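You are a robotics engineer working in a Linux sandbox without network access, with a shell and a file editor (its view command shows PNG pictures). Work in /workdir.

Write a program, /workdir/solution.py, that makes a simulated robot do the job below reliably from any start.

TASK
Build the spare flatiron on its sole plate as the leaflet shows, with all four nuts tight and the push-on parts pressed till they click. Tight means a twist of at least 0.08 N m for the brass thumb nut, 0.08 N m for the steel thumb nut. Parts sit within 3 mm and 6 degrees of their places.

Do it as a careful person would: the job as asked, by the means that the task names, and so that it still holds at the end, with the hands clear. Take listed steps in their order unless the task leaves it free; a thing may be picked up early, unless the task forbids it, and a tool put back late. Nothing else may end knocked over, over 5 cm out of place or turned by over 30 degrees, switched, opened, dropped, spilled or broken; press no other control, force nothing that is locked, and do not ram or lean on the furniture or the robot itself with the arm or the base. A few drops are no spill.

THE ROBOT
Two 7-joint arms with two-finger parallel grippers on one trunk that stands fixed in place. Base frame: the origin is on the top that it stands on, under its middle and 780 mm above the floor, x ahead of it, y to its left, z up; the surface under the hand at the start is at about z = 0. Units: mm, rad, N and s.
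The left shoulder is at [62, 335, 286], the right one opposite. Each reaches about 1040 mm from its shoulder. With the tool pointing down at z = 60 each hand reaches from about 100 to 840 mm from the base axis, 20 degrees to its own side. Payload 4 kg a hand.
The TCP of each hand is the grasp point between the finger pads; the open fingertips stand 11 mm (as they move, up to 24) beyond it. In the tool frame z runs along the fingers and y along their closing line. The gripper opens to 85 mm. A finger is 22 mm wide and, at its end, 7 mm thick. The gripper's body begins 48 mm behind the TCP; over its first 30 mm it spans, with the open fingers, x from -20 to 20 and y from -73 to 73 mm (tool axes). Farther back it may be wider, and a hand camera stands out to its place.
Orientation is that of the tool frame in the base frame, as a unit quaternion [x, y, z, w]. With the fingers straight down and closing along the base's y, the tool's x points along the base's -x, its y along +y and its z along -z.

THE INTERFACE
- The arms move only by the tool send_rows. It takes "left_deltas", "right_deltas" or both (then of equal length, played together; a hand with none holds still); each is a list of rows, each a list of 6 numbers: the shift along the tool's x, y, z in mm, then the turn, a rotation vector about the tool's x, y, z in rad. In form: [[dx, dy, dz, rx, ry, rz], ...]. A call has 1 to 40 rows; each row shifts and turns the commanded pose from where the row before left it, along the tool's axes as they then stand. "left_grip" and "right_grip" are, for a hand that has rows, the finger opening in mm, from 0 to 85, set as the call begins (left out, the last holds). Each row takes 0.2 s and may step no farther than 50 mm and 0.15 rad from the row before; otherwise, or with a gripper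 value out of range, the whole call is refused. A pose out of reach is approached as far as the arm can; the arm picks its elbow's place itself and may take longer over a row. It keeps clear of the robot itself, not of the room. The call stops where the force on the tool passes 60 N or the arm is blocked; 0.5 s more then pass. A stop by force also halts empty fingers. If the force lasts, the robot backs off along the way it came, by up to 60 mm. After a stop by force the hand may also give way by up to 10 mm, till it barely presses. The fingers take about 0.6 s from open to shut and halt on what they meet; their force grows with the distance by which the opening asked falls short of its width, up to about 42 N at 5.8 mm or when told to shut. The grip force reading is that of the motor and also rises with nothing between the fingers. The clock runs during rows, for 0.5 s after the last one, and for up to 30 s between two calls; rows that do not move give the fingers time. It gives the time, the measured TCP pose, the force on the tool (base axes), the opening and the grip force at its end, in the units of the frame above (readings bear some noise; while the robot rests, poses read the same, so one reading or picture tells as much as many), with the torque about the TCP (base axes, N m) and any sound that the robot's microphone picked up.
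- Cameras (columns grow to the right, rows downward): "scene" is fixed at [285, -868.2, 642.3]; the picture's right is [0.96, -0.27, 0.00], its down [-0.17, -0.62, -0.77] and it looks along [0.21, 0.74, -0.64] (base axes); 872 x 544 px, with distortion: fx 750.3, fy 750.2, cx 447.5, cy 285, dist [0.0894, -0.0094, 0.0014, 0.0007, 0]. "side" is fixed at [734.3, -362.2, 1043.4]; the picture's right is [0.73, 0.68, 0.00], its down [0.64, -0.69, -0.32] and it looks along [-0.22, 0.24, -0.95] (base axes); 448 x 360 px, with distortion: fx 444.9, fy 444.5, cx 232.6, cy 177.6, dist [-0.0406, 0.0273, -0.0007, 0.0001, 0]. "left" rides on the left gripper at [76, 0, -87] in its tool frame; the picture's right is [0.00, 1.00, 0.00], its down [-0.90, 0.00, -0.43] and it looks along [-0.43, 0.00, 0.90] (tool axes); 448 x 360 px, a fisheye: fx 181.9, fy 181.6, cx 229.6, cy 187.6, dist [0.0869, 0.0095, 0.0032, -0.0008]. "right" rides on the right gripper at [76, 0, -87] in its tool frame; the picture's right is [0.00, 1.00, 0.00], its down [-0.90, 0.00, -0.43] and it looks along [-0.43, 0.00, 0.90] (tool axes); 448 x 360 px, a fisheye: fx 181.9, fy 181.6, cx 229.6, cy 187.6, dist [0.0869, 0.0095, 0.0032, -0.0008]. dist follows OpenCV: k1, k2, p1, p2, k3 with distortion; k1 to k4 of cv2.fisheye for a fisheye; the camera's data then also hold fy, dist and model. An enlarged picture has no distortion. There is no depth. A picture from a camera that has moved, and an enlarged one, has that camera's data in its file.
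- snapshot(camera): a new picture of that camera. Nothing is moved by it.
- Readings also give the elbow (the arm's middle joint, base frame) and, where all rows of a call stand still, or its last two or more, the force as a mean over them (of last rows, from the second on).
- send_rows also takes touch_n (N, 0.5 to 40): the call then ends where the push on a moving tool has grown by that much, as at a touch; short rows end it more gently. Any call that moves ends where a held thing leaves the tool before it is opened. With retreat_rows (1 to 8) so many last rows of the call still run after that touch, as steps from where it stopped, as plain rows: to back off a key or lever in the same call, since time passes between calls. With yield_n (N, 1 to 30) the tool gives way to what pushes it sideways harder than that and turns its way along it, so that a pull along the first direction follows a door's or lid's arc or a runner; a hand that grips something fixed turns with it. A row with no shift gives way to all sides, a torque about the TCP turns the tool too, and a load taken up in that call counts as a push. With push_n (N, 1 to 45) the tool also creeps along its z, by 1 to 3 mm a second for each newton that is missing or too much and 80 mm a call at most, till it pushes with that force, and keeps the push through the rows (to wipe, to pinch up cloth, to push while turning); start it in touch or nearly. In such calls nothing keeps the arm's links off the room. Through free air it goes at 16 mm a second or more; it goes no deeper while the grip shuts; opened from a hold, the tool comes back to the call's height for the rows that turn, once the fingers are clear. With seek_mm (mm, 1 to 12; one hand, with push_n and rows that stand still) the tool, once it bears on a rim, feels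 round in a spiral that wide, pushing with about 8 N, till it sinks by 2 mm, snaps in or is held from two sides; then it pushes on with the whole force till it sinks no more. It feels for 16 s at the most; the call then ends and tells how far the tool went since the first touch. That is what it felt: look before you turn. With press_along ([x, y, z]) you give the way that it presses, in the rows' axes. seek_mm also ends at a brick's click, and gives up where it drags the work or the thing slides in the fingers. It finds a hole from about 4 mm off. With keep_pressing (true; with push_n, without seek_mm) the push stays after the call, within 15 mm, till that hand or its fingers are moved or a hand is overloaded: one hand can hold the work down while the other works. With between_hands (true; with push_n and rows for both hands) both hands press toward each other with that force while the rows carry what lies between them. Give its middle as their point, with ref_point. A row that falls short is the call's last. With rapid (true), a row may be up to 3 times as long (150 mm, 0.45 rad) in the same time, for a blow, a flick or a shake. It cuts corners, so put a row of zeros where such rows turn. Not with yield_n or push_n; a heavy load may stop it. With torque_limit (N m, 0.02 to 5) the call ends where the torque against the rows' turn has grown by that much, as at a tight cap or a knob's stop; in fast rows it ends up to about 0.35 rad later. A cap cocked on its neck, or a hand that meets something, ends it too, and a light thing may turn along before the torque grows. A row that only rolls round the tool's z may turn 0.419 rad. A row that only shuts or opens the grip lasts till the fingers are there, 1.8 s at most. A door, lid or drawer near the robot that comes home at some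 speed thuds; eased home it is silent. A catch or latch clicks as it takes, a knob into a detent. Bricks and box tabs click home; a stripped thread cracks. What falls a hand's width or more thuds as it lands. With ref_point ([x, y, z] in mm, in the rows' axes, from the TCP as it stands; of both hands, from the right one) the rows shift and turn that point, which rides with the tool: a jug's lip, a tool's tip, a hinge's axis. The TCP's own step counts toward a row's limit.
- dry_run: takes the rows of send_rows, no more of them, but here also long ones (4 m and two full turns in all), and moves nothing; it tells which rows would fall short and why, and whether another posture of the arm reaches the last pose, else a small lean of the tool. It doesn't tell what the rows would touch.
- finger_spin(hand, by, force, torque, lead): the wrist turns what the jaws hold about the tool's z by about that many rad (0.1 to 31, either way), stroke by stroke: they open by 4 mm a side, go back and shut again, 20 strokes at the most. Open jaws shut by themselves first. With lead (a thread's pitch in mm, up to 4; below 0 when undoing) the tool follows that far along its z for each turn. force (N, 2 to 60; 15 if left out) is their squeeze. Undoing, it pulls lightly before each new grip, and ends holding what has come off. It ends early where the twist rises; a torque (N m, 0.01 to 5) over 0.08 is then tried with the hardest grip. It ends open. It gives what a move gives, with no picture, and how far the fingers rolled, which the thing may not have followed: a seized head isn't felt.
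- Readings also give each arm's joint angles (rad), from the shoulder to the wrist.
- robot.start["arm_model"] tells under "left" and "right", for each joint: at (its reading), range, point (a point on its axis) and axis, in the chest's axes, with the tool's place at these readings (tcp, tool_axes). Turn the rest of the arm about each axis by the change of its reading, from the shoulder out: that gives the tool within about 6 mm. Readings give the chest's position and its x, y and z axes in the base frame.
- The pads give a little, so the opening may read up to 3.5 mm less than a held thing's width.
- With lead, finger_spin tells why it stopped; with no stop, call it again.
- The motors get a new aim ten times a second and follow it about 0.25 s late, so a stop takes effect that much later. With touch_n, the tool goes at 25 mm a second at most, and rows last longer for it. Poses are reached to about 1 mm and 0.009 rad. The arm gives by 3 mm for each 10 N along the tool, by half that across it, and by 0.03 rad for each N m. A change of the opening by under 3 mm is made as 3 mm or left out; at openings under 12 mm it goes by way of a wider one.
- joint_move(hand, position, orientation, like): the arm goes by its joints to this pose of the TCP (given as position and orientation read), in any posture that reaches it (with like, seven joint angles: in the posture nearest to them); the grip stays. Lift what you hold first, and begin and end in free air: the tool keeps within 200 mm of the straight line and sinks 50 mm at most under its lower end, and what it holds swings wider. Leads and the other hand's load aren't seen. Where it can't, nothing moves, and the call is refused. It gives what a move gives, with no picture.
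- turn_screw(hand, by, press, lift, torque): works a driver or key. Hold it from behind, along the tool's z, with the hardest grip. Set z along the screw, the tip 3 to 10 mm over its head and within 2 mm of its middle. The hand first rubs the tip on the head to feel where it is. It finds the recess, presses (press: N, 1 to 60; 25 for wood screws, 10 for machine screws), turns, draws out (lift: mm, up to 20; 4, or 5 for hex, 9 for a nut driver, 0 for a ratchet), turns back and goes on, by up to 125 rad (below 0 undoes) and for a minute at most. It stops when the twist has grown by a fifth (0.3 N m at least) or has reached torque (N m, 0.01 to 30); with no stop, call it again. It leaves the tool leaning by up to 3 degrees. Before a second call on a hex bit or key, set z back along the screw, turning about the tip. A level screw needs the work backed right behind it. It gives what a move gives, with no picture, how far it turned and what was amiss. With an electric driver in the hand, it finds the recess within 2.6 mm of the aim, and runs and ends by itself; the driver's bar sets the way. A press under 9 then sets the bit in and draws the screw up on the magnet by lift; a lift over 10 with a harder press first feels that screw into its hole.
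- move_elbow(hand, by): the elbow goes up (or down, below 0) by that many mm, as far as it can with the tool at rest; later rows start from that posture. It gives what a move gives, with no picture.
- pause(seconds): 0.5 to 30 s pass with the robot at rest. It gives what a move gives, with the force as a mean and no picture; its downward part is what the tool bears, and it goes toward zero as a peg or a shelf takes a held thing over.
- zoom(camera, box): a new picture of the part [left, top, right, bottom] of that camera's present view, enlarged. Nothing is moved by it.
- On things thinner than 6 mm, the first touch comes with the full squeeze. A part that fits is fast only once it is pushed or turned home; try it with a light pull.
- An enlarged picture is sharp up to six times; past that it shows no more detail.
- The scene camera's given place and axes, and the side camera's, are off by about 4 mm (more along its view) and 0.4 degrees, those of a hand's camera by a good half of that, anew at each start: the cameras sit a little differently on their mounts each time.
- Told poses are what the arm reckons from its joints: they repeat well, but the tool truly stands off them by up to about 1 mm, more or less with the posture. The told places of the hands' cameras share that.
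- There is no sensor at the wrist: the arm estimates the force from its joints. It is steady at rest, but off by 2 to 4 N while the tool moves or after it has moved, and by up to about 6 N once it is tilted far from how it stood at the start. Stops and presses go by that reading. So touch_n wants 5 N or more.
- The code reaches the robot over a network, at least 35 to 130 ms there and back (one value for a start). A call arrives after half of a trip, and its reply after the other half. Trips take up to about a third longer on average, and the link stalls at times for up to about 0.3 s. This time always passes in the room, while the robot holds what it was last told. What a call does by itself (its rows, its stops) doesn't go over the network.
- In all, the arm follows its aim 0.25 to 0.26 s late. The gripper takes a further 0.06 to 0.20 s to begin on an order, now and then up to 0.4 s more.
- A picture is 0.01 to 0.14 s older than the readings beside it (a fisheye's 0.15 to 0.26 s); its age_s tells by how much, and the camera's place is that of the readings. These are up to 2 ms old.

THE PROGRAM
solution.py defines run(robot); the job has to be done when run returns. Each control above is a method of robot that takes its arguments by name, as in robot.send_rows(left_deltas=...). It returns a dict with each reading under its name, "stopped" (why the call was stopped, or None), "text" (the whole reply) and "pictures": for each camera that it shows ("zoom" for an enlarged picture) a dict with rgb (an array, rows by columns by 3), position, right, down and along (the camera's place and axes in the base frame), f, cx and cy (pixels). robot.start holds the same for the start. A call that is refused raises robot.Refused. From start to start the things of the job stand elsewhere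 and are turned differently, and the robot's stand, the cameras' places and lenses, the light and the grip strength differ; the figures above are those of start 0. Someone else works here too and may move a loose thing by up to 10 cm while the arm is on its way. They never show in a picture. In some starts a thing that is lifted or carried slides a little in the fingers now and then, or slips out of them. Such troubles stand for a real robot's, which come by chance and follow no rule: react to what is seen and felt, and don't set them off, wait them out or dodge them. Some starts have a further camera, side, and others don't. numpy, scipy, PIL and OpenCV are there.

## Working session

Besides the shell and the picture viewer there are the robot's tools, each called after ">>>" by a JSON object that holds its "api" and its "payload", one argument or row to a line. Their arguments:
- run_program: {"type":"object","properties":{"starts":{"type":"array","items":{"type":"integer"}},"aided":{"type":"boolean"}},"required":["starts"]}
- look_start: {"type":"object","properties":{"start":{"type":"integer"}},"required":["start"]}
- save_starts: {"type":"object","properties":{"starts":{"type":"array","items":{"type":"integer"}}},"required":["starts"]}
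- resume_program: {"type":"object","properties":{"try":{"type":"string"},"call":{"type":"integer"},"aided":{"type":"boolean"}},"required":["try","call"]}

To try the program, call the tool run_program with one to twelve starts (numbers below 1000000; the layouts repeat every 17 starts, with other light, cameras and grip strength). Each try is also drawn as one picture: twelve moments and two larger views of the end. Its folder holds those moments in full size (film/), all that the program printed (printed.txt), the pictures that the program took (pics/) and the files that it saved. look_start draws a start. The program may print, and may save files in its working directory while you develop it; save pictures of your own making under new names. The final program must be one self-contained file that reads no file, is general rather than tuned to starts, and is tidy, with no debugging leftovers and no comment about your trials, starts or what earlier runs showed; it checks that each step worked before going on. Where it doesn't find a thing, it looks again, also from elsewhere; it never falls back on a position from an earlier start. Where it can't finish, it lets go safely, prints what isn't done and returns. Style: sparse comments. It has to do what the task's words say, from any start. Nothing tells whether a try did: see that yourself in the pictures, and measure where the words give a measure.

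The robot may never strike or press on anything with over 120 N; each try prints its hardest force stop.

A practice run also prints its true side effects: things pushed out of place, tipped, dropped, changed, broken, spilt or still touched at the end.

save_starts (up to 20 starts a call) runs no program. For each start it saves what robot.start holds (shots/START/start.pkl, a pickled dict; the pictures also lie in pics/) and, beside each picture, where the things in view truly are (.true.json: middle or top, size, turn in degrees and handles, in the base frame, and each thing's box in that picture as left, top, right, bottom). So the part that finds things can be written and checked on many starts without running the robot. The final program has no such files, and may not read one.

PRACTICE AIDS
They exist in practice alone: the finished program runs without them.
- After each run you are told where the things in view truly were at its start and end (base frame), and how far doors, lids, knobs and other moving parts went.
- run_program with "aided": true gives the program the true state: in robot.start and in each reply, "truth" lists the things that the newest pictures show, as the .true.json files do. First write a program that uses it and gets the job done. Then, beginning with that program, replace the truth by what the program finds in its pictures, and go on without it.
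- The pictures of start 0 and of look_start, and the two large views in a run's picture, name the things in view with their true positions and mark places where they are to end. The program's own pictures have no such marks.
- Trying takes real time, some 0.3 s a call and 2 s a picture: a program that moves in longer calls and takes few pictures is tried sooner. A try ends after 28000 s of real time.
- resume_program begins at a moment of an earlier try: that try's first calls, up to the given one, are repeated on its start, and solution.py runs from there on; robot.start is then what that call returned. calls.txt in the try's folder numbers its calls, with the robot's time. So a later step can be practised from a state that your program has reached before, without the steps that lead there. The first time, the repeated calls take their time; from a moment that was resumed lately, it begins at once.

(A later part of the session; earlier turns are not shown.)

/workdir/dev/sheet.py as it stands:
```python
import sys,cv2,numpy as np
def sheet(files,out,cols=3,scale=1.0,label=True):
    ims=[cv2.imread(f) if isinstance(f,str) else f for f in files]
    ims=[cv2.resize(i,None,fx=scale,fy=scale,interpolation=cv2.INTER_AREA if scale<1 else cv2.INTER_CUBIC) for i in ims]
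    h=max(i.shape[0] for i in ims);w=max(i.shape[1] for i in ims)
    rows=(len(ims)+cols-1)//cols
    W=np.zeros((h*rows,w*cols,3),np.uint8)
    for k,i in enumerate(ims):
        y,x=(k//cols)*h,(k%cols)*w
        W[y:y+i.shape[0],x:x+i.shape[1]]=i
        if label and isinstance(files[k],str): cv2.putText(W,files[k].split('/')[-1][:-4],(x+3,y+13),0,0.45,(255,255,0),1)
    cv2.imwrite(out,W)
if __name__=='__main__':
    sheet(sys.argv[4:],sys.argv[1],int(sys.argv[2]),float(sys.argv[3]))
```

```bash
cd /workdir && cat src/g_scout.py
```

```text
class Mover:
    """Takes the hands about, one at a time; held is the grasp in the active one."""

    def __init__(self, rig, world):
        self.rig, self.world, self.active, self.held = rig, world, None, None

    def park(self, arm):
        side = np.sign(arm.shoulder[1])
        T = pose(downward(side * 0.4), arm.shoulder + [290, side * 120, 65])
        if apart(arm.aim, T)[0] > 20:
            self.travel(arm, T)

    def take_over(self, arm):
        if arm is not self.active:
            for other in self.rig.arms:
                if other is not arm:
                    self.park(other)
            self.active = arm

    def outline(self, *widths):
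        """Balls that fill the hand at these openings and between them, and what it holds."""
        low, high = (4 * round(f(widths) / 4) for f in (min, max))
        balls = [gripper_balls(width, width) for width in {low, (low + high) / 2, high}]
        if self.held:
            points = carry(inv(self.held.inner), self.held.body.kind.balls[:, :3])
            balls.append(np.c_[points, np.ones(len(points))])
        return np.vstack(balls)

    @property
    def load(self):
        return [self.held.body] if self.held else []

    def travel(self, arm, goal, grip=None, still=0):
        """Takes the hand to the goal: straight if that is near and free, else over whatever lies between."""
        balls = self.outline(arm.width, arm.width if grip is None else grip)
        options = dict(grip=grip, step=24 if self.held else 45, still=still)
        poised = self.mind_elbow(arm)
        length, twist = apart(arm.aim, goal)
        if length < 140 and twist < 0.45:
            if self.world.clearance(between(arm.aim, goal, 0, 8), balls, self.load).min() > 4 and arm.can_follow([goal]):
                return self.go(arm, goal, **options)
        if grip is not None and abs(grip - arm.width) > 3:
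            raised = np.array([lifted(arm.aim, h) for h in range(0, 150, 10)])
            k = np.argmax(self.world.clearance(raised, balls) > 4)
            if k:
                self.go(arm, raised[k], step=20)
        posture = self.world.postures(arm, goal[None])[0][0]
        change = np.abs(posture - arm.reading('joint angles'))
        if abs(posture[1]) < 0.3:
            change[:3] *= 0.4
        ways = [self.glide, self.leap] if poised and (self.held or change.max() < 1.0) else [self.leap, self.glide]
        if not any(way(arm, goal, balls, **options) for way in ways):
            self.world.shunned.append((arm, goal, 3))
            raise NoWay('the arm found no way')

    def glide(self, arm, goal, balls, still=0, **options):
        """Goes by rows, in stretches: the elbow sinks as the hand turns, and is raised again between them."""
        for path in self.world.route(arm, goal, balls, self.load, options['step']):
            if arm.can_follow(path):
                twist = sum(apart(A, B)[1] for A, B in zip(path, path[1:]))
                *first, last = np.array_split(np.array(path), int(twist / 1.7) + 1)
                for stretch in first:
                    self.go(arm, *stretch, **options)
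                    if not self.mind_elbow(arm):
                        return False
                self.go(arm, *last, still=still, **options)
                return True
        return False

    def leap(self, arm, goal, balls, still, **options):
        """Goes up, across by the joints, and down again."""
        height = 60 + max(carry(b.pose, b.shape.corners)[:, 2].max() for b in self.world.bodies if b not in self.load)
        start, end = (self.world.perch(arm, lifted(T, max(0, height - (carry(T, balls[:, :3])[:, 2] - balls[:, 3]).min())))
                      for T in (arm.aim, goal))
        return (self.glide(arm, start, balls, **options)
                and arm.swing_to(end, self.world.postures(arm, goal[None])[0][0])
                and self.glide(arm, goal, balls, still=still, **options))

    def mind_elbow(self, arm):
        """Raises the elbow if it has sunk; tells whether it then stands about as high as it should."""
        height = self.world.postures(arm, arm.aim[None])[2][0, 2]
        arm.raise_elbow(height)
        return arm.reading('elbow')[2] > height - 160

    def holding(self):
        return self.held is not None and self.active.width > max(self.held.hold.width - 9, self.held.hold.width / 2)

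    def go(self, arm, *poses, **options):
        reply = arm.move(*poses, **options)
        if self.held and not self.holding():
            raise Trouble('the part left the fingers')
        if reply['stopped'] or apart(arm.pose, poses[-1])[0] > 6:
            raise Trouble(reply['stopped'] or 'the hand fell short')

    def vantage(self, arm, hover, offsets, width):
        """Of the poses at these offsets (hand's axes) from the hover, those that the hand can take."""
        poses = np.array([lifted(T, max(0, hover[2, 3] - T[2, 3])) for T in (hover @ shift(*o) for o in offsets)])
        free = self.world.clearance(poses, self.outline(width), self.load)
        return poses[(self.world.postures(arm, poses)[1] > 0) & (free > 5)]


class Scout(Mover):
    """Keeps track of the board with its jig, the iron as far as it is built, and the loose parts."""

    def __init__(self, rig):
        super().__init__(rig, World(rig.arms, sight_board(rig)))
        self.sole, self.jig = Body(SOLE, self.world.board.pose @ SOLE_PLACE), Body(JIG, self.world.board.pose)
        self.iron, self.leads, self.gains, self.surveys, self.misses = [self.sole], [], np.ones(3), 0, []
        self.world.bodies = self.fixed

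    def prepare(self):
        """Calibrates each hand's camera, over the board if the fingers do not stand out where the hand is."""
        for arm in self.rig.arms:
            if not arm.calibrate():
                self.take_over(arm)
                self.travel(arm, pose(downward(0), carry(self.world.board.pose, (0, -30, 220))))
                if not arm.calibrate():
                    raise Hopeless(f'the {arm.side} camera does not show the fingers')

    @property
    def fixed(self):
        return [self.jig, *self.iron]

    @property
    def loose(self):
        return [body for body in self.world.bodies if body not in self.fixed]

    def screens(self, *but):
        return [(BOARD.shape, self.world.board.pose, -1)] + [(b.shape, b.pose, 0.3) for b in self.world.bodies if b not in but]

    def look(self, arm, point, radius):
        view = arm.look(point, radius)
        if view:
            view.gains = self.gains
        return [view] if view else []

    def plan_stereo(self, point, distance, axis):
        """An arm and two poses that show the point from well apart, and from along the axis; rather ones not yet tried."""
        leans = [turn(turn(Z, a) @ X, tilt) for tilt in (0.15, 0.35, 0.55) for a in HEADINGS[::2]]
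        poses = np.array([pose(L @ downward(a), point) for L in leans for a in HEADINGS[::2]]) @ shift(-20, 0, -distance)
        rays = unit((poses @ MOUNT)[:, :3, 3] - point)
        sight = np.concatenate([point + rays[:, None] * np.arange(30, 150, 10)[:, None], np.full((len(rays), 12, 1), 12)], -1)
        worth = self.world.clearance(None, sight, cap=0) / 5 - 3 * np.arccos(rays[:, 2]) ** 2
        worth += 6 * np.minimum(np.abs(rays @ axis), 0.62) - 99 * (self.world.clearance(poses, gripper_balls(85, 0), cap=20) < 15)
        pairs = 6 * np.minimum(np.arccos(np.clip(rays @ rays.T, -1, 1)), 0.8)
        pairs -= 0.5 * np.arccos(np.clip(poses[:, :3, 0] @ poses[:, :3, 0].T, -1, 1))
        options = []
        for arm in self.rig.arms:
            merit = self.world.postures(arm, poses)[1]
            merit = np.where(merit > 0, 2 * merit, -99) + worth - self.world.shunning(arm, poses, 0.4 * distance)
            way = np.array([0.3 * twist + length / 500 for length, twist in (apart(arm.aim, T) for T in poses)])
            total = pairs + merit + (merit - way)[:, None] + 0.6 * (arm is self.active) + 0.6 * (arm is self.rig.arms[0])
            options.append((total.max(), arm, poses[list(np.unravel_index(total.argmax(), total.shape))]))
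        return max(options, key=lambda o: o[0])

    def stereo(self, point, radius, distance, axis=(0, 0, 0)):
        """Two enlarged pictures of the place, or none."""
        for _ in range(4):
            merit, arm, poses = self.plan_stereo(point, distance, axis)
            if merit < -50:
                distance += 40
                continue
            self.take_over(arm)
            try:
                views = []
                for T in poses:
                    self.travel(arm, T, grip=85, still=3)
                    views += self.look(arm, point, radius)
                    self.world.shunned.append((arm, T, 0.7))
                return views
            except NoWay:
                continue
        return []

    def survey(self):
        """Looks over the board and round it; each time with other, and more, views."""
        world, views, more = self.world, [], min(self.surveys, 2)
        self.surveys += 1
        low, high = -BOARD_HALF - [70 + 50 * more, 65], BOARD_HALF + [70 + 50 * more, 20]
        for i, x in enumerate(np.linspace(low[0] + 110, high[0] - 110, 4 + more)):
            for y in np.linspace(high[1] - 110 + 25 * more, low[1] + 115 - 25 * more, 2 + (more > 0))[::(-1) ** i]:
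                views += self.stereo(carry(world.board.pose, (x, y, 0)), 125, 235)
        fits = [fit(BOARD.shape, T, views, (20, 14, 10, 7, 4, 3, 2, 1, 1), [20, 20, 0.3, 1e-4, 1e-4, 0.03])
                for T in [world.board.pose, self.sole.pose @ inv(SOLE_PLACE)][:self.surveys]]
        score, T = max(((support(BOARD.shape, T, views), T) for T in fits), key=lambda f: f[0])
        if score < 0.3:
            raise Trouble('the board is not where it was')
        self.displace([world.board, self.jig] + [world.behind, self.sole] * (self.surveys == 1), T @ inv(world.board.pose))
        self.gains = balance(views, T)
        for view in views:
            view.gains = self.gains
        say('survey', T[:3, 3], np.degrees(heading(T[:3, 0])), support(BOARD.shape, T, views), support(SOLE.shape, self.sole.pose, views), self.gains * 255)  #dev
        world.bodies, self.leads = self.fixed, []
        self.review(views, (low, high), self.lacking(self.fixed))

    @staticmethod
    def displace(bodies, change):
        for body in bodies:
            body.pose = change @ body.pose

    @staticmethod
    def lacking(bodies):
        return list(Counter(step.kind for step in LEAFLET.values()) - Counter(body.kind for body in bodies))

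    def square(self, point, half):
        middle = carry(inv(self.world.board.pose), point)[:2]
        return middle - half, middle + half

    def forget(self, bodies):
        self.world.bodies, self.leads = ([b for b in known if b not in bodies] for known in (self.world.bodies, self.leads))

    def review(self, views, region, kinds, hints=(), focus=(), bar=LIKELY):
        """Adds the parts of these kinds that the views show."""
        found, leads = search(views, self.world, list(dict.fromkeys(kinds)), region, hints, focus, bar)
        self.world.bodies += found
        self.leads += [] if focus else leads
        for body in found:
            body.sure = body.kind.large
        report('close' if focus else 'review', found, leads, views, self.screens(*found), hints)  #dev
        return found

    def look_round(self, point, kind, hints=()):
        """Renews what is known to lie within a hand's length of the point, seeking this kind of part and all lost ones."""
        views = self.stereo(point, 140, 230)
        if len(views) < 2:
            return
        hints = list(hints)
        for body in self.loose + self.leads:
            if np.linalg.norm(body.middle - point) < 125 and len(showing(views, body.middle, 5)) == 2:
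                screens = self.screens(body)
                if body.kind is kind or body in self.loose and GONE > judged(
                        body.kind, refined(body, views, screens, self.world.floors, 3), views, screens).score:
                    hints.append(body)
        self.forget(hints)
        self.review(views, self.square(point, 135), [kind, *self.lacking(self.world.bodies)], hints)
        for body in hints:
            body.sure = False
            self.leads += [body] * all(overlap(body, other) < 0.1 for other in self.loose + self.leads if other.kind is body.kind)

    def examine(self, body, bar):
        """Makes sure from close by what lies where the body was seen, and which way round; tells whether it is such a part."""
        point, lying = body.middle, body.kind.socket and abs(body.pose[2, 2]) < 0.7
        views = self.stereo(point, 50, 97, body.pose[:3, 2] * bool(lying))
        rivals = [b for b in self.loose + self.leads
                  if not b.sure and (np.linalg.norm(b.middle - point) < 12 or overlap(b, body) > 0.1)]
        self.forget(rivals)
        if len(views) < 2:
            return False
        others = [] if body.handled else self.lacking(b for b in self.world.bodies if b.sure or b in self.fixed)
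        found = self.review(views, self.square(point, 45), [body.kind, *others], rivals, [point], bar)
        for part in [part for part in found if np.linalg.norm(part.middle - point) < 20]:
            wrong = upside_down(part, views) if part.kind.socket else part.kind is SPACER and part.tilt > np.pi / 2
            part.sure = wrong is not None
            if wrong:
                part.pose = flipped(part.kind, part.pose)
        return any(part.kind is body.kind for part in found)

    def missed(self, body):
        return sum(np.linalg.norm(body.middle - point) < 12 for point in self.misses)

    def find(self, kind, seat, near):
        """A loose part of this kind, as seen from close by: one at the seat, or else rather one near the given point."""
        def at_seat(b):
            return b in self.loose and np.linalg.norm((b.middle - seat)[:2]) < 6

        for k, renew in enumerate([None, self.survey, partial(self.look_round, self.sole.middle, kind), self.survey, self.survey]):
            if renew:
                renew()
            for _ in range(8):
                options = [b for b in self.loose + self.leads if b.kind is kind and (b.sure or at_seat(b) or self.missed(b) < k + 2)]
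                if not options:
                    break
                body = max(options, key=lambda b: (at_seat(b), b.sure, b in self.loose, b.score - 0.1 * self.missed(b)
                                                   + 0.1 * (np.linalg.norm(b.middle - near) < 90)))
                if body.sure:
                    return body
                known = body in self.loose
                if kind.large or not self.examine(body, LIKELY - 0.02 * k):
                    self.forget([body])
                    self.misses.append(body.middle)
                    if known or kind.large:
                        self.look_round(body.middle, kind, [body])
        raise Hopeless(f'no {kind.name} is to be seen')


def sight_board(rig):
    """The board's rough pose, from all cameras; the hands draw aside if it does not show."""
    pictures = rig.robot.start['pictures']
    for _ in range(3):
        T = find_board([View(picture, told_camera(picture)) for picture in pictures.values()])
        if T is not None:
            return T
        for arm in rig.arms:
            arm.move(moved(arm.aim, (0, 60 * np.sign(arm.shoulder[1]), 40)), still=3)
        pictures = {name: rig.call('snapshot', camera=name)['pictures'][name] for name in pictures}
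    raise Hopeless('the board is not to be seen')
```

```bash
cd /workdir && cat src/a_geom.py | sed -n 1,400p; ls src; ls dev
```

```text
"""Builds the flatiron on its sole plate, in the leaflet's order. Units: mm, rad, N."""
from collections import Counter
from functools import cached_property, lru_cache, partial
from itertools import product

import cv2
import numpy as np
from scipy.spatial import ConvexHull
from scipy.spatial.transform import Rotation

X, Y, Z = np.eye(3)
rad = np.radians


def unit(v):
    v = np.asarray(v, float)
    return v / np.maximum(np.linalg.norm(v, axis=-1, keepdims=True), 1e-12)


def turn(axis, angle=1.0):
    return cv2.Rodrigues(np.asarray(axis, float) * angle)[0]


def rotvec(R):
    return Rotation.from_matrix(R).as_rotvec()


def angle(a, b):
    return np.arccos(np.clip(np.dot(unit(a), unit(b)), -1, 1))


def pose(R=None, p=(0, 0, 0)):
    T = np.eye(4)
    T[:3, 3] = p
    if R is not None:
        T[:3, :3] = R
    return T


def shift(x, y, z):
    return pose(None, (x, y, z))


def inv(T):
    return pose(T[:3, :3].T, -T[:3, :3].T @ T[:3, 3])


def carry(T, points):
    return np.asarray(points, float) @ T[:3, :3].T + T[:3, 3]


def moved(T, d=(0, 0, 0), w=(0, 0, 0)):
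    """T shifted by d and turned by w about its own origin, both in base axes."""
    return pose(turn(w) @ T[:3, :3], T[:3, 3] + d)


def swing(a, b):
    """The smallest rotation that takes direction a to direction b."""
    axis = np.cross(unit(a), unit(b))
    if np.linalg.norm(axis) < 1e-9:
        axis = np.cross(a, X if abs(unit(a)[0]) < 0.9 else Y)
    return turn(unit(axis), angle(a, b))


def downward(yaw):
    c, s = np.cos(yaw), np.sin(yaw)
    return np.array([[c, s, 0], [s, -c, 0], [0, 0, -1.0]])


def heading(v):
    return np.arctan2(v[1], v[0])


def wrap(a):
    return (a + np.pi) % (2 * np.pi) - np.pi


def apart(A, B):
    """Distance and angle between two poses."""
    return np.linalg.norm(A[:3, 3] - B[:3, 3]), np.linalg.norm(rotvec(A[:3, :3].T @ B[:3, :3]))


def carry_all(poses, points):
    return np.einsum('nij,mj->nmi', poses[:, :3, :3], points) + poses[:, None, :3, 3]


def thinned(items, most):
    return items[np.linspace(0, len(items) - 1, min(most, len(items))).round().astype(int)]


def well_spread(points, count):
    """Indices of so many of the points, far from one another."""
    chosen, gaps = [0], np.inf
    while len(chosen) < count:
        gaps = np.minimum(gaps, np.linalg.norm(points - points[chosen[-1]], axis=1))
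        chosen.append(gaps.argmax())
    return chosen


def circle(r, n=32):
    a = np.arange(n) * 2 * np.pi / n
    return r * np.c_[np.cos(a), np.sin(a)]


def oblong(hx, hy, r, n=3):
    points = []
    for k, (sx, sy) in enumerate(((1, 1), (-1, 1), (-1, -1), (1, -1))):
        a = (k + np.linspace(0, 1, n + 1)) * np.pi / 2
        points.append(np.c_[sx * (hx - r) + r * np.cos(a), sy * (hy - r) + r * np.sin(a)])
    return np.vstack(points)


def mirrored(half):
    half = np.array(half, float)
    return np.vstack([half[::-1], half * [1, -1]])


def ring(outline, z):
    return np.c_[outline, np.full(len(outline), float(z))]


class Shape:
    """A body made of convex lofts: its edges, hulls and skin points (a mirror's have no colour)."""

    def __init__(self, step=1.0):
        self.step = step
        self.edges = np.zeros((0, 14))
        self.skin = np.zeros((0, 6))
        self.colours = np.zeros(0, 'U8')
        self.corners = np.zeros((0, 3))
        self.hulls, self.ends = [], []

    def _edge(self, a, b, n1, n2, crease):
        rows = []
        for a, b, n1, n2, crease in zip(a, b, n1, n2, crease):
            length = np.linalg.norm(b - a)
            k = max(1, int(round(length / self.step)))
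            rest = np.r_[unit(b - a), n1, n2, crease, length / k]
            rows.append(np.c_[a + np.outer((np.arange(k) + 0.5) / k, b - a), np.tile(rest, (k, 1))])
        self.edges = np.vstack([self.edges] + rows)

    def _paint(self, points, normals, colour):
        self.skin = np.vstack([self.skin, np.c_[points, np.broadcast_to(normals, points.shape)]])
        self.colours = np.r_[self.colours, [colour] * len(points)]

    def loft(self, rings, colour='', at=np.eye(4), lines=(), sharp=50):
        r = carry(at, np.array(rings))
        hull = np.unique(ConvexHull(r.reshape(-1, 3)).equations.round(4), axis=0)
        bare = (self.skin[:, :3] @ hull[:, :3].T + hull[:, 3]).max(1) > 0.02
        self.skin, self.colours = self.skin[bare], self.colours[bare]
        after = np.roll(r, -1, 1)
        sides = unit(np.cross(after[1:] - r[:-1], r[1:] - after[:-1]))
        up = np.broadcast_to(at[:3, 2], r[:1].shape)
        faces = np.concatenate([-up, sides, up])
        limit = np.cos(rad(sharp))
        for k in range(len(r)):
            crease = (np.sum(faces[k] * faces[k + 1], 1) < limit) | (k in lines)
            self._edge(r[k], after[k], faces[k], faces[k + 1], crease)
        for k, n in enumerate(sides):
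            before = np.roll(n, 1, 0)
            self._edge(r[k], r[k + 1], before, n, np.sum(before * n, 1) < limit)
            height = np.linalg.norm(r[k + 1] - r[k], axis=1).mean()
            for j in range(len(n)):
                width = np.linalg.norm(after[k, j] - r[k, j])
                for s in self._spread(width):
                    t = self._spread(height)[:, None]
                    low, high = (r[i, j] + s * (after[i, j] - r[i, j]) for i in (k, k + 1))
                    self._paint(low + t * (high - low), n[j], colour)
        for k, normal in ((0, -at[:3, 2]), (-1, at[:3, 2])):
            middle = r[k].mean(0)
            rim = np.vstack([a + np.outer(self._spread(np.linalg.norm(b - a)), b - a)
                             for a, b in zip(r[k], after[k])])
            for s in (0.35, 0.6, 0.85):
                self._paint(middle + s * (rim - middle), normal, colour)
        self.corners = np.vstack([self.corners, r.reshape(-1, 3)])
        self.ends.append(len(self.corners))
        self.hulls.append(hull)
        return self

    def _spread(self, length):
        k = max(1, int(round(length / (2.5 * self.step))))
        return (np.arange(k) + 0.5) / k

    def lathe(self, profile, colour='', at=np.eye(4), lines=(), n=32):
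        return self.loft([ring(circle(r, n), z) for r, z in profile], colour, at, lines)

    def prism(self, outline, z0, z1, colour='', at=np.eye(4)):
        return self.loft([ring(outline, z0), ring(outline, z1)], colour, at)

    def mark(self, outline, z, x=0.0, y=0.0, side=1):
        """A line on a level face, such as the rim of a hole."""
        a = ring(np.asarray(outline) + [x, y], z)
        n = np.tile(Z * side, (len(a), 1))
        self._edge(a, np.roll(a, -1, 0), n, n, np.ones(len(a)))
        return self

    def blocks(self, points, eye, margin=-0.25):
        """Which points this body hides from the eye (all in its own frame)."""
        hidden = np.zeros(len(points), bool)
        for hull in self.hulls:
            near = points @ hull[:, :3].T + hull[:, 3] - margin
            far = hull[:, :3] @ eye + hull[:, 3] - margin
            with np.errstate(divide='ignore', invalid='ignore'):
                t = near / (near - far)
            enter = np.where(near > 0, np.where(far < 0, t, 2), 0).max(1)
            leave = np.where((near <= 0) & (far > 0), t, 1).min(1)
            hidden |= enter < leave
        return hidden

    def distance(self, points):
        return np.min([(points @ hull[:, :3].T + hull[:, 3]).max(1) for hull in self.hulls], 0)

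    def pieces(self, T):
        return np.split(carry(T, self.corners), self.ends[:-1])

    @property
    def bounds(self):
        return self.corners.min(0), self.corners.max(0)

    def contour(self, eye, most=10 ** 4):
        """Indices of the edges that show from the eye."""
        e = self.edges
        ray = eye - e[:, :3]
        front1, front2 = np.sum(ray * e[:, 6:9], 1) > 0, np.sum(ray * e[:, 9:12], 1) > 0
        k = thinned(np.flatnonzero((front1 != front2) | (front1 & (e[:, 12] > 0))), most)
        return k[~self.blocks(e[k, :3], eye)]
a_geom.py
b_parts.py
c_view.py
d_arm.py
e_plan.py
f_find.py
g_scout.py
h_job.py
z_run.py
base.py
build.py
cal0.pkl
crop.py
crops.py
data.py
e1.py
e2.py
e3.py
e4.py
e5.py
ed.py
elbows.py
feat.py
gen.py
hooks.py
lab.py
lab2.py
lib.py
m_board.py
m_cover.py
m_deck.py
m_finger.py
m_handle.py
m_handle2.py
m_plate.py
m_rests.py
m_small.py
m_small2.py
m_sole.py
m_sole2.py
match.py
mk_sweeps.py
mv.py
ortho.py
para.py
r1.py
seen
sheet.py
show.py
sim.py
simall.sh
snaps.py
sole.pkl
state.py
t_board.py
t_droop.py
t_find.py
t_meas.py
t_plan.py
t_press.py
t_rank.py
t_realign.py
t_rests.py
t_review.py
t_s2.py
t_s3.py
t_s4.py
t_s5.py
t_s6.py
t_smoke.py
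t_survey.py
truth.py
v.py
x1.py
x2.py
x3.py
x4.py
x5.py
x6.py
```

```bash
cd /workdir && cat src/c_*.py | sed -n 1,330p; grep -h calibration runs/02[234]_start*/log.txt | head -80
```

```text
OPPONENT = np.array([[0.33, 0.34, 0.33], [1.0, -1.0, 0.0], [0.45, 0.45, -0.9]], np.float32)
FAINT, PACKING = 0.02, 8000


class View:
    """A picture with its camera's pose and the bodies that may hide things in it."""

    def __init__(self, picture, camera, screens=()):
        self.rgb = picture['rgb']
        self.f, self.cx, self.cy = picture['f'], picture['cx'], picture['cy']
        self.fy, self.dist = picture.get('fy', self.f), picture.get('dist')
        self.fisheye = picture.get('model') == 'fisheye'
        self.camera, self.screens = camera, list(screens)

    @property
    def eye(self):
        return self.camera[:3, 3]

    def project(self, points):
        q = (np.asarray(points, float) - self.eye) @ self.camera[:3, :3]
        if self.fisheye:
            r = np.maximum(np.hypot(q[..., 0], q[..., 1]), 1e-9)
            a = np.arctan2(r, q[..., 2])
            k = a * np.polyval(np.r_[self.dist[::-1], 1], a * a) / r
        else:
            k = 1 / np.maximum(q[..., 2], 1e-3)
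            if self.dist is not None:
                r2 = np.minimum((q[..., 0] ** 2 + q[..., 1] ** 2) * k * k, 2)
                k = k * (1 + self.dist[0] * r2 + self.dist[1] * r2 * r2)
        return np.stack([self.cx + self.f * k * q[..., 0], self.cy + self.fy * k * q[..., 1]], -1)

    def inside(self, uv, border=3):
        h, w = self.rgb.shape[:2]
        return ((uv[..., 0] > border) & (uv[..., 0] < w - 1 - border)
                & (uv[..., 1] > border) & (uv[..., 1] < h - 1 - border))

    def shows(self, points, screens=()):
        seen = self.inside(self.project(points))
        for shape, T, margin in self.screens + list(screens):
            back = inv(T)
            local, eye = carry(back, points[seen]), carry(back, self.eye)
            low, high = shape.bounds
            rays = local - eye
            t = np.clip(rays @ ((low + high) / 2 - eye) / np.sum(rays * rays, 1), 0, 1)
            near = np.linalg.norm(eye + t[:, None] * rays - (low + high) / 2, axis=1) < np.linalg.norm(high - low) / 2 + 2
            if near.any():
                seen[np.flatnonzero(seen)[near]] = ~shape.blocks(local[near], eye, margin)
        return seen

    def mask(self, screens, level):
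        """Where in the picture this level is hidden by what stands higher."""
        mask = np.zeros(self.rgb.shape[:2] + (1,), np.uint8)
        for shape, T, _ in self.screens + screens:
            for piece in shape.pieces(T):
                if piece[:, 2].max() > level + 2:
                    outline = np.clip(self.project(np.maximum(piece, [-np.inf, -np.inf, level])), -2e4, 2e4)
                    cv2.fillConvexPoly(mask, cv2.convexHull(outline.round().astype(np.int32)), 1)
        return mask

    def grain(self, point):
        """Millimetres per pixel at the point."""
        ray = point - self.eye
        slant = 1 if self.fisheye else max(unit(ray) @ self.camera[:3, 2], 0.3) ** 1.5
        return np.linalg.norm(ray) * slant / self.f

    @staticmethod
    def pick(image, uv):
        flat = np.clip(uv.reshape(-1, 2), -9, 9000).astype(np.float32)
        n = len(flat)
        flat = np.resize(flat, (n // 512 + 1, 512, 2))
        out = cv2.remap(image, flat, None, cv2.INTER_LINEAR, borderMode=cv2.BORDER_REPLICATE)
        return out.reshape(-1, image.shape[2])[:n].reshape(uv.shape[:-1] + (-1,))

    @lru_cache(40)
    def packed_gradients(self, blur):
        tone = cv2.GaussianBlur(self.rgb.astype(np.float32), (0, 0), blur)
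        tone = cv2.transform(np.log(tone + 40), OPPONENT)
        gx, gy = (cv2.Sobel(tone, -1, a, b, scale=(blur + 0.5) / 8) for a, b in ((1, 0), (0, 1)))
        xx, yy, xy = (cv2.transform(g, np.ones((1, 3))) for g in (gx * gx, gy * gy, gx * gy))
        scale = PACKING / np.sqrt(xx + yy + 1e-12)
        return cv2.merge([(t * scale).astype(np.int16) for t in (xx - yy, 2 * xy, xx + yy)])

    def gradients(self, blur, uv):
        """Colour gradients at these pixels as (xx - yy, 2 xy, xx + yy), per blur length."""
        blur = float(2 ** (np.round(2 * np.log2(np.clip(blur, 1, 8))) / 2))
        roots = self.pick(self.packed_gradients(blur), uv) / np.float32(PACKING)
        return roots * roots[..., 2:]

    @cached_property
    def soft(self):
        return cv2.GaussianBlur(self.rgb, (0, 0), max(0.8, 0.35 / self.grain(self.subject)))

    def tints(self, points):
        return tint(self.pick(self.soft, self.project(points)) * self.gains)

    def across(self, points, tangents):
        """Directions across edges: in space, and as doubled angles in the picture."""
        normals = unit(np.cross(tangents, points - self.eye))
        t = unit(self.project(points + 0.1 * tangents) - self.project(points))
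        return normals, np.c_[t[:, 1] ** 2 - t[:, 0] ** 2, -2 * t[:, 0] * t[:, 1]]

    def agreement(self, points, tangents, uv, blur):
        """How well the picture's edges at these pixels run like the given ones; blur is in mm."""
        t = self.gradients(blur / self.grain(points.mean(0)), uv)
        return np.maximum(np.sum(t[..., :2] * self.across(points, tangents)[1], -1), 0) / (t[..., 2] + 0.04 ** 2)

    def feel(self, points, tangents, reach):
        """For each edge point: its normal, the way to the best edge along it, and its strength."""
        normals, double = self.across(points, tangents)
        grain = self.grain(points.mean(0))
        blur = max(1.0, reach / grain / 9)
        step = blur * grain * 0.7
        k = int(np.ceil(reach / step)) + 1
        s = np.arange(-k, k + 1) * step
        t = self.gradients(blur, self.project(points[:, None] + s[:, None] * normals[:, None]))
        aligned = np.sum(t[..., :2] * double[:, None], -1)
        g = np.sqrt(np.maximum(aligned + t[..., 2], 0))
        strength = (np.maximum(aligned, 0) / (t[..., 2] + FAINT ** 2))[:, 1:-1]
        strength = strength * ((g[:, 1:-1] >= g[:, :-2]) & (g[:, 1:-1] > g[:, 2:]))
        merit = strength * np.exp(-(s[1:-1] / reach) ** 2) * (g[:, 1:-1] + 1e-6) ** 0.25
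        i, j = np.arange(len(points)), merit.argmax(1)
        a, b, c = g[i, j], g[i, j + 1], g[i, j + 2]
        fine = np.clip((a - c) / np.minimum(a - 2 * b + c, -1e-9) / 2, -0.5, 0.5)
        return normals, s[j + 1] + fine * step, strength[i, j]


def told_camera(picture):
    return pose(np.array([picture[k] for k in ('right', 'down', 'along')]).T, picture['position'])


def tint(rgb):
    """Lightness and two measures of hue."""
    return np.log(np.asarray(rgb, np.float32) + 0.08) @ OPPONENT.T


def visible_edges(shape, T, view, screens=(), most=400):
    k = shape.contour(carry(inv(T), view.eye))
    k = thinned(k[view.shows(carry(T, shape.edges[k, :3]), screens)], most)
    e = shape.edges[k]
    return carry(T, e[:, :3]), e[:, 3:6] @ T[:3, :3].T, k


def edge_gaps(shape, T, views, reach, screens):
    """Visible edge points, their normals, the gaps to the pictures' edges, and weights."""
    rows = [np.zeros((0, 9))]
    for view in views:
        points, tangents, k = visible_edges(shape, T, view, screens)
        if len(points) > 3:
            grain = view.grain(points.mean(0))
            span = max(reach, 2.5 * grain)
            normals, gaps, strength = view.feel(points, tangents, span)
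            weight = strength * np.maximum(0, 1 - (gaps / span / 1.2) ** 2) ** 2
            rows.append(np.c_[points, normals, gaps, weight, shape.edges[k, 13] / (0.15 ** 2 + grain ** 2) / 4])
    rows = np.vstack(rows)
    return rows[:, :3], rows[:, 3:6], rows[:, 6], rows[:, 7], rows[:, 8]


def fit(shape, T, views, reaches, spread, axes=np.eye(3), screens=(), pivot=None, start=None):
    """The pose near T at which the shape's edges meet the pictures'; spread is T's doubt in shift and turn."""
    pivot = np.mean(shape.bounds, 0) if pivot is None else pivot
    prior, now = 1 / np.square(spread), T if start is None else start
    for reach in reaches:
        points, normals, gaps, weight, worth = edge_gaps(shape, now, views, reach, screens)
        centre = carry(now, pivot)
        J = np.c_[normals @ axes, np.cross(points - centre, normals) @ axes]
        gone = np.r_[(centre - carry(T, pivot)) @ axes, rotvec(now[:3, :3] @ T[:3, :3].T) @ axes]
        d = np.zeros(6)
        for _ in range(4):
            w = weight * worth / (1 + ((gaps - J @ d) / (reach / 3)) ** 2) / max(1, reach)
            d = np.linalg.solve(J.T @ (J * w[:, None]) + np.diag(prior), J.T @ (w * gaps) - prior * gone)
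        R = turn(axes @ d[3:]) @ now[:3, :3]
        now = pose(R, centre + axes @ d[:3] - R @ pivot)
    return now


def support(shape, T, views, screens=(), reach=0.5):
    """The share of the shape's visible edges that the pictures bear out."""
    _, _, _, weight, worth = edge_gaps(shape, T, views, reach, screens)
    return float(weight @ worth / worth.sum()) if len(weight) > 10 else 0.0
[9 6s] calibration right [-0.33 -0.28 -4.02] [ 0.2  -0.07 -0.12] 0.93
[18 12s] calibration left [-1.87 -0.59  0.22] [-0.21 -0.15 -0.05] 0.9
[9 6s] calibration right [-0.37  0.87 -5.81] [-0.1  -0.04  0.07] 0.95
[18 13s] calibration left [-0.67  1.72  0.9 ] [ 0.13 -0.02  0.12] 0.86
[9 6s] calibration right [-0.9   1.7   1.19] [ 0.03 -0.02 -0.16] 0.93
[18 12s] calibration left [-0.7  -0.04  0.21] [ 0.02 -0.03  0.08] 0.87
[9 6s] calibration right [ 0.89 -1.72 -4.18] [-0.13 -0.   -0.  ] 0.92
[18 12s] calibration left [ 3.42  0.96 -1.27] [-0.01 -0.11  0.11] 0.85
[9 6s] calibration right [ 2.54 -0.08 -1.26] [-0.09  0.03 -0.12] 0.94
[18 13s] calibration left [ 2.34  1.5  -1.23] [-0.02 -0.06  0.08] 0.9
[9 6s] calibration right [-1.17  0.29  2.47] [0.06 0.04 0.12] 0.92
[18 12s] calibration left [ 1.15  0.67 -1.07] [-0.21 -0.07  0.12] 0.91
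[9 6s] calibration right [-0.57  1.76 -2.56] [ 0.02 -0.14 -0.01] 0.94
[18 12s] calibration left [ 1.53 -0.62 -4.99] [-0.14 -0.12  0.01] 0.89
[9 6s] calibration right [-0.62 -0.79 -1.3 ] [ 0.07  0.05 -0.02] 0.93
[18 12s] calibration left [-0.75  0.47  2.96] [-0.1  -0.05  0.09] 0.92
[9 6s] calibration right [ 0.19 -1.08 -1.79] [-0.21 -0.11  0.11] 0.93
[18 12s] calibration left [-0.8   1.59 -0.95] [-0.05 -0.11  0.01] 0.86
[9 6s] calibration right [0.44 1.05 2.37] [ 0.19 -0.11 -0.08] 0.93
[18 12s] calibration left [-0.04 -0.88 -1.43] [ 0.18 -0.09  0.22] 0.85
[9 6s] calibration right [-0.35  2.08 -1.67] [ 0.06 -0.01 -0.2 ] 0.92
[18 12s] calibration left [ 2.68 -0.46 -2.68] [-0.02 -0.03  0.15] 0.84
[9 6s] calibration right [ 1.97 -0.82 -0.84] [-0.1  -0.09  0.2 ] 0.93
[18 13s] calibration left [-0.19 -0.42  3.08] [ 0.02 -0.08  0.15] 0.89
[9 7s] calibration right [ 0.44 -1.4  -5.32] [-0.26 -0.07  0.17] 0.94
[18 13s] calibration left [0.   0.24 0.37] [-0.26  0.01  0.04] 0.87
[9 6s] calibration right [ 0.95 -1.35 -1.43] [-0.06  0.01  0.14] 0.93
[18 13s] calibration left [ 0.56  0.06 -8.39] [ 0.02 -0.11  0.  ] 0.87
[9 6s] calibration right [ 1.97 -0.16 -1.19] [-0.17 -0.03 -0.09] 0.93
[18 12s] calibration left [-3.75 -0.54  1.66] [-0.21 -0.04  0.03] 0.89
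[9 7s] calibration right [-3.47  0.83  2.85] [-0.03  0.05 -0.12] 0.9
[18 13s] calibration left [ 0.01 -0.22  0.12] [-0.09 -0.13  0.08] 0.89
[9 6s] calibration right [ 0.06  0.27 -0.02] [-0.05 -0.02 -0.04] 0.94
[18 13s] calibration left [ 0.16 -0.18 -1.3 ] [ 0.07 -0.07 -0.03] 0.86
[9 6s] calibration right [ 3.39  0.64 -4.59] [ 0.11 -0.05 -0.07] 0.92
[18 13s] calibration left [-0.42  1.26 -0.13] [-0.22 -0.09 -0.11] 0.88
[9 6s] calibration right [-1.79  0.08  3.34] [-0.04 -0.07 -0.13] 0.92
[18 13s] calibration left [-1.06  2.26  1.54] [-0.02 -0.11  0.14] 0.88
[9 7s] calibration right [-1.87 -1.02  1.52] [ 0.1  -0.02  0.07] 0.93
[18 14s] calibration left [1.52 0.4  0.29] [-0.11 -0.1   0.2 ] 0.86
[9 6s] calibration right [-0.62  1.14  1.57] [0.07 0.   0.01] 0.94
[18 12s] calibration left [-0.65 -1.6   2.73] [-0.02 -0.02 -0.09] 0.88
[9 6s] calibration right [-1.03 -0.67  3.59] [-0.19 -0.1   0.28] 0.93
[18 12s] calibration left [ 2.82 -0.97 -1.81] [ 0.15 -0.09  0.02] 0.87
[9 6s] calibration right [0.36 1.52 3.  ] [-0.02 -0.11  0.17] 0.93
[18 12s] calibration left [ 0.7  -0.86  1.14] [ 0.14 -0.01  0.19] 0.89
[9 6s] calibration right [-1.49  1.03  1.36] [-0.06 -0.06  0.09] 0.92
[18 13s] calibration left [-0.07 -1.82 -1.86] [ 0.01 -0.1   0.06] 0.88
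[9 6s] calibration right [-1.13 -2.19 -1.87] [ 0.13 -0.02 -0.08] 0.9
[18 13s] calibration left [-0.03 -0.17 -3.21] [-0.24 -0.06  0.23] 0.86
[9 6s] calibration right [-1.4  -0.17 -1.96] [ 0.18 -0.08 -0.13] 0.92
[18 12s] calibration left [-2.3  -1.91 -0.65] [ 0.08 -0.07  0.05] 0.88
[9 7s] calibration right [ 0.06  0.27 -0.02] [-0.05 -0.02 -0.04] 0.94
[18 13s] calibration left [ 0.16 -0.18 -1.3 ] [ 0.07 -0.07 -0.03] 0.86
[9 6s] calibration right [ 0.07  0.77 -3.47] [ 0.1  -0.08 -0.07] 0.94
[18 13s] calibration left [-1.38  0.59 -0.33] [-0.23 -0.06 -0.12] 0.84
[9 6s] calibration right [-1.79  0.08  3.34] [-0.04 -0.07 -0.13] 0.92
[18 13s] calibration left [-1.06  2.26  1.54] [-0.02 -0.11  0.14] 0.88
[9 6s] calibration right [-3.79 -0.13  2.6 ] [ 0.18 -0.03  0.01] 0.94
[18 13s] calibration left [-0.68 -1.08  0.72] [ 0.07 -0.04  0.  ] 0.88
[9 6s] calibration right [-1.03 -0.67  3.59] [-0.19 -0.1   0.28] 0.93
[18 12s] calibration left [ 2.82 -0.97 -1.8 ] [ 0.15 -0.09  0.02] 0.87
[9 6s] calibration right [-0.16 -1.14  0.17] [ 0.15 -0.11  0.03] 0.92
[18 13s] calibration left [ 1.02 -0.57 -0.53] [ 0.06 -0.19 -0.02] 0.89
[9 6s] calibration right [-5.78 -1.3  12.25] [ 0.04  0.02 -0.09] 0.23
[28 34s] calibration right [-6.29 -0.89 13.14] [ 0.13 -0.01 -0.15] 0.27
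[9 6s] calibration right [ 0.81 -0.1  -1.43] [-0.13 -0.03  0.  ] 0.94
[18 12s] calibration left [ 0.27 -0.8  -2.78] [ 0.03 -0.03  0.12] 0.24
[37 40s] calibration left [ 0.28 -1.01 -2.97] [-0.02 -0.02  0.02] 0.2
[9 6s] calibration right [ 1.27 -0.6   3.13] [ 0.09 -0.1   0.05] 0.92
[18 12s] calibration left [ 0.89  0.53 -2.19] [-0.13 -0.08  0.08] 0.88
[9 6s] calibration right [1.35 1.62 0.57] [ 0.01 -0.05 -0.06] 0.94
[18 14s] calibration left [-2.71 -1.23  1.63] [-0.14 -0.01  0.05] 0.89
```

```bash
cd /workdir && export OMP_NUM_THREADS=1 OPENBLAS_NUM_THREADS=1; cat dev/lib.py; ls runs/024_start35/pics | head -40; cat runs/024_start35/pics/002_zoom.json; head -12 runs/024_start35/calls.txt | cut -c1-250; sed -n 1,60p dev/v.py
```

```text
import sys,pickle,glob,time,json
import numpy as np
def say(*a): print(*[np.round(x,2) if isinstance(x,(np.ndarray,float,np.floating)) else x for x in a])
def trace(*a): pass
DEV={}
def show(*a,**k): pass
for f in sorted(glob.glob('/workdir/src/[a-z]_*.py')): exec(compile(open(f).read(),f,'exec'))
sys.path.insert(0,'/workdir/dev')
from sheet import sheet
np.set_printoptions(suppress=True,linewidth=200,precision=2)
class Fake:
    Refused=KeyError
    def __init__(s,n): s.start=pickle.load(open(f'/workdir/shots/{n}/start.pkl','rb'))
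def report(*a): pass
000_left.json
000_left.png
000_right.json
000_right.png
000_scene.json
000_scene.png
000_side.json
000_side.png
002_zoom.json
002_zoom.png
003_zoom.json
003_zoom.png
005_zoom.json
005_zoom.png
006_zoom.json
006_zoom.png
009_zoom.json
009_zoom.png
010_zoom.json
010_zoom.png
024_zoom.json
024_zoom.png
025_zoom.json
025_zoom.png
028_zoom.json
028_zoom.png
029_zoom.json
029_zoom.png
031_zoom.json
031_zoom.png
032_zoom.json
032_zoom.png
{"position": [381.5, -292.4, 396.6], "right": [-0.0026, 1.0, -0.0001], "down": [0.9031, 0.0025, 0.4294], "along": [0.4294, 0.001, -0.9031], "f": 930.9, "cx": -183.2, "cy": -61.6, "age_s": 0.197}1 2.0 s send_rows
2 2.1 s zoom
3 2.2 s zoom
4 4.0 s send_rows
5 4.1 s zoom
6 4.2 s zoom
7 6.2 s send_rows
8 6.3 s zoom
9 6.5 s zoom
10 6.8 s dry_run
11 7.6 s send_rows
12 15.5 s joint_move
"""v.py RUN cols scale "records" [n]: draws logged views with the fitted outlines -> pics/s.png (n: no outlines)"""
exec(open('/workdir/dev/lib.py').read())
def records(run):
    out=[]
    with open(sorted(glob.glob(f'/workdir/runs/{run}/views.pkl')or glob.glob(f'/workdir/runs/{run}*/views.pkl'))[0],'rb') as f:
        while True:
            try: out.append(pickle.load(f))
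            except EOFError: return out
def thaw(r):
    def scr(L,w=85): return [(finger_screen(round(w)) if n=='fingers' else globals()[n].shape,T,m) for n,T,m in L]
    vs=[]
    for d in r['views']:
        v=View(dict(d,rgb=cv2.imdecode(d['png'],1)),d['camera'],scr(d['screens'],d['width'])); v.tool,v.width,v.side=d['tool'],d['width'],d['side']; v.gains=d.get('gains'); v.subject=d.get('subject') if d.get('subject') is not None else v.eye-v.camera[:3,2]*v.eye[2]/v.camera[2,2]; vs.append(v)
    return vs,[(globals()[n],T) for n,T in r['bodies']],scr([s for s in r['screens'] if s[0]!='fingers'])
def draw(v,bodies,screens=(),label='',most=260,colour=(0,255,0)):
    im=v.rgb[...,::-1].copy()
    for k,T in bodies:
        for u in v.project(visible_edges(k.shape,T,v,[s for s in screens if s[0] is not k.shape or not np.allclose(s[1],T,atol=3)],most)[0]): cv2.circle(im,tuple(np.round(u*16).astype(int)),12,colour,-1,cv2.LINE_AA,4)
    cv2.putText(im,label,(3,16),0,0.55,(255,255,0),1); return im
if __name__=='__main__' and sys.argv[0].endswith('/v.py'):
    R=records(sys.argv[1]); ims=[]
    sel=sys.argv[4]
    for i in (eval(sel) if sel[0] in '[r' and sel[1] not in 'ie' else [i for i,r in enumerate(R) if sel in r['tag']]):
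        vs,b,s=thaw(R[i]); ims+=[draw(v,b if len(sys.argv)<6 else [],s,f"{i} {R[i]['tag']}") for v in vs]
    sheet(ims,'/workdir/pics/s.png',int(sys.argv[2]),float(sys.argv[3])); print(len(ims))
```

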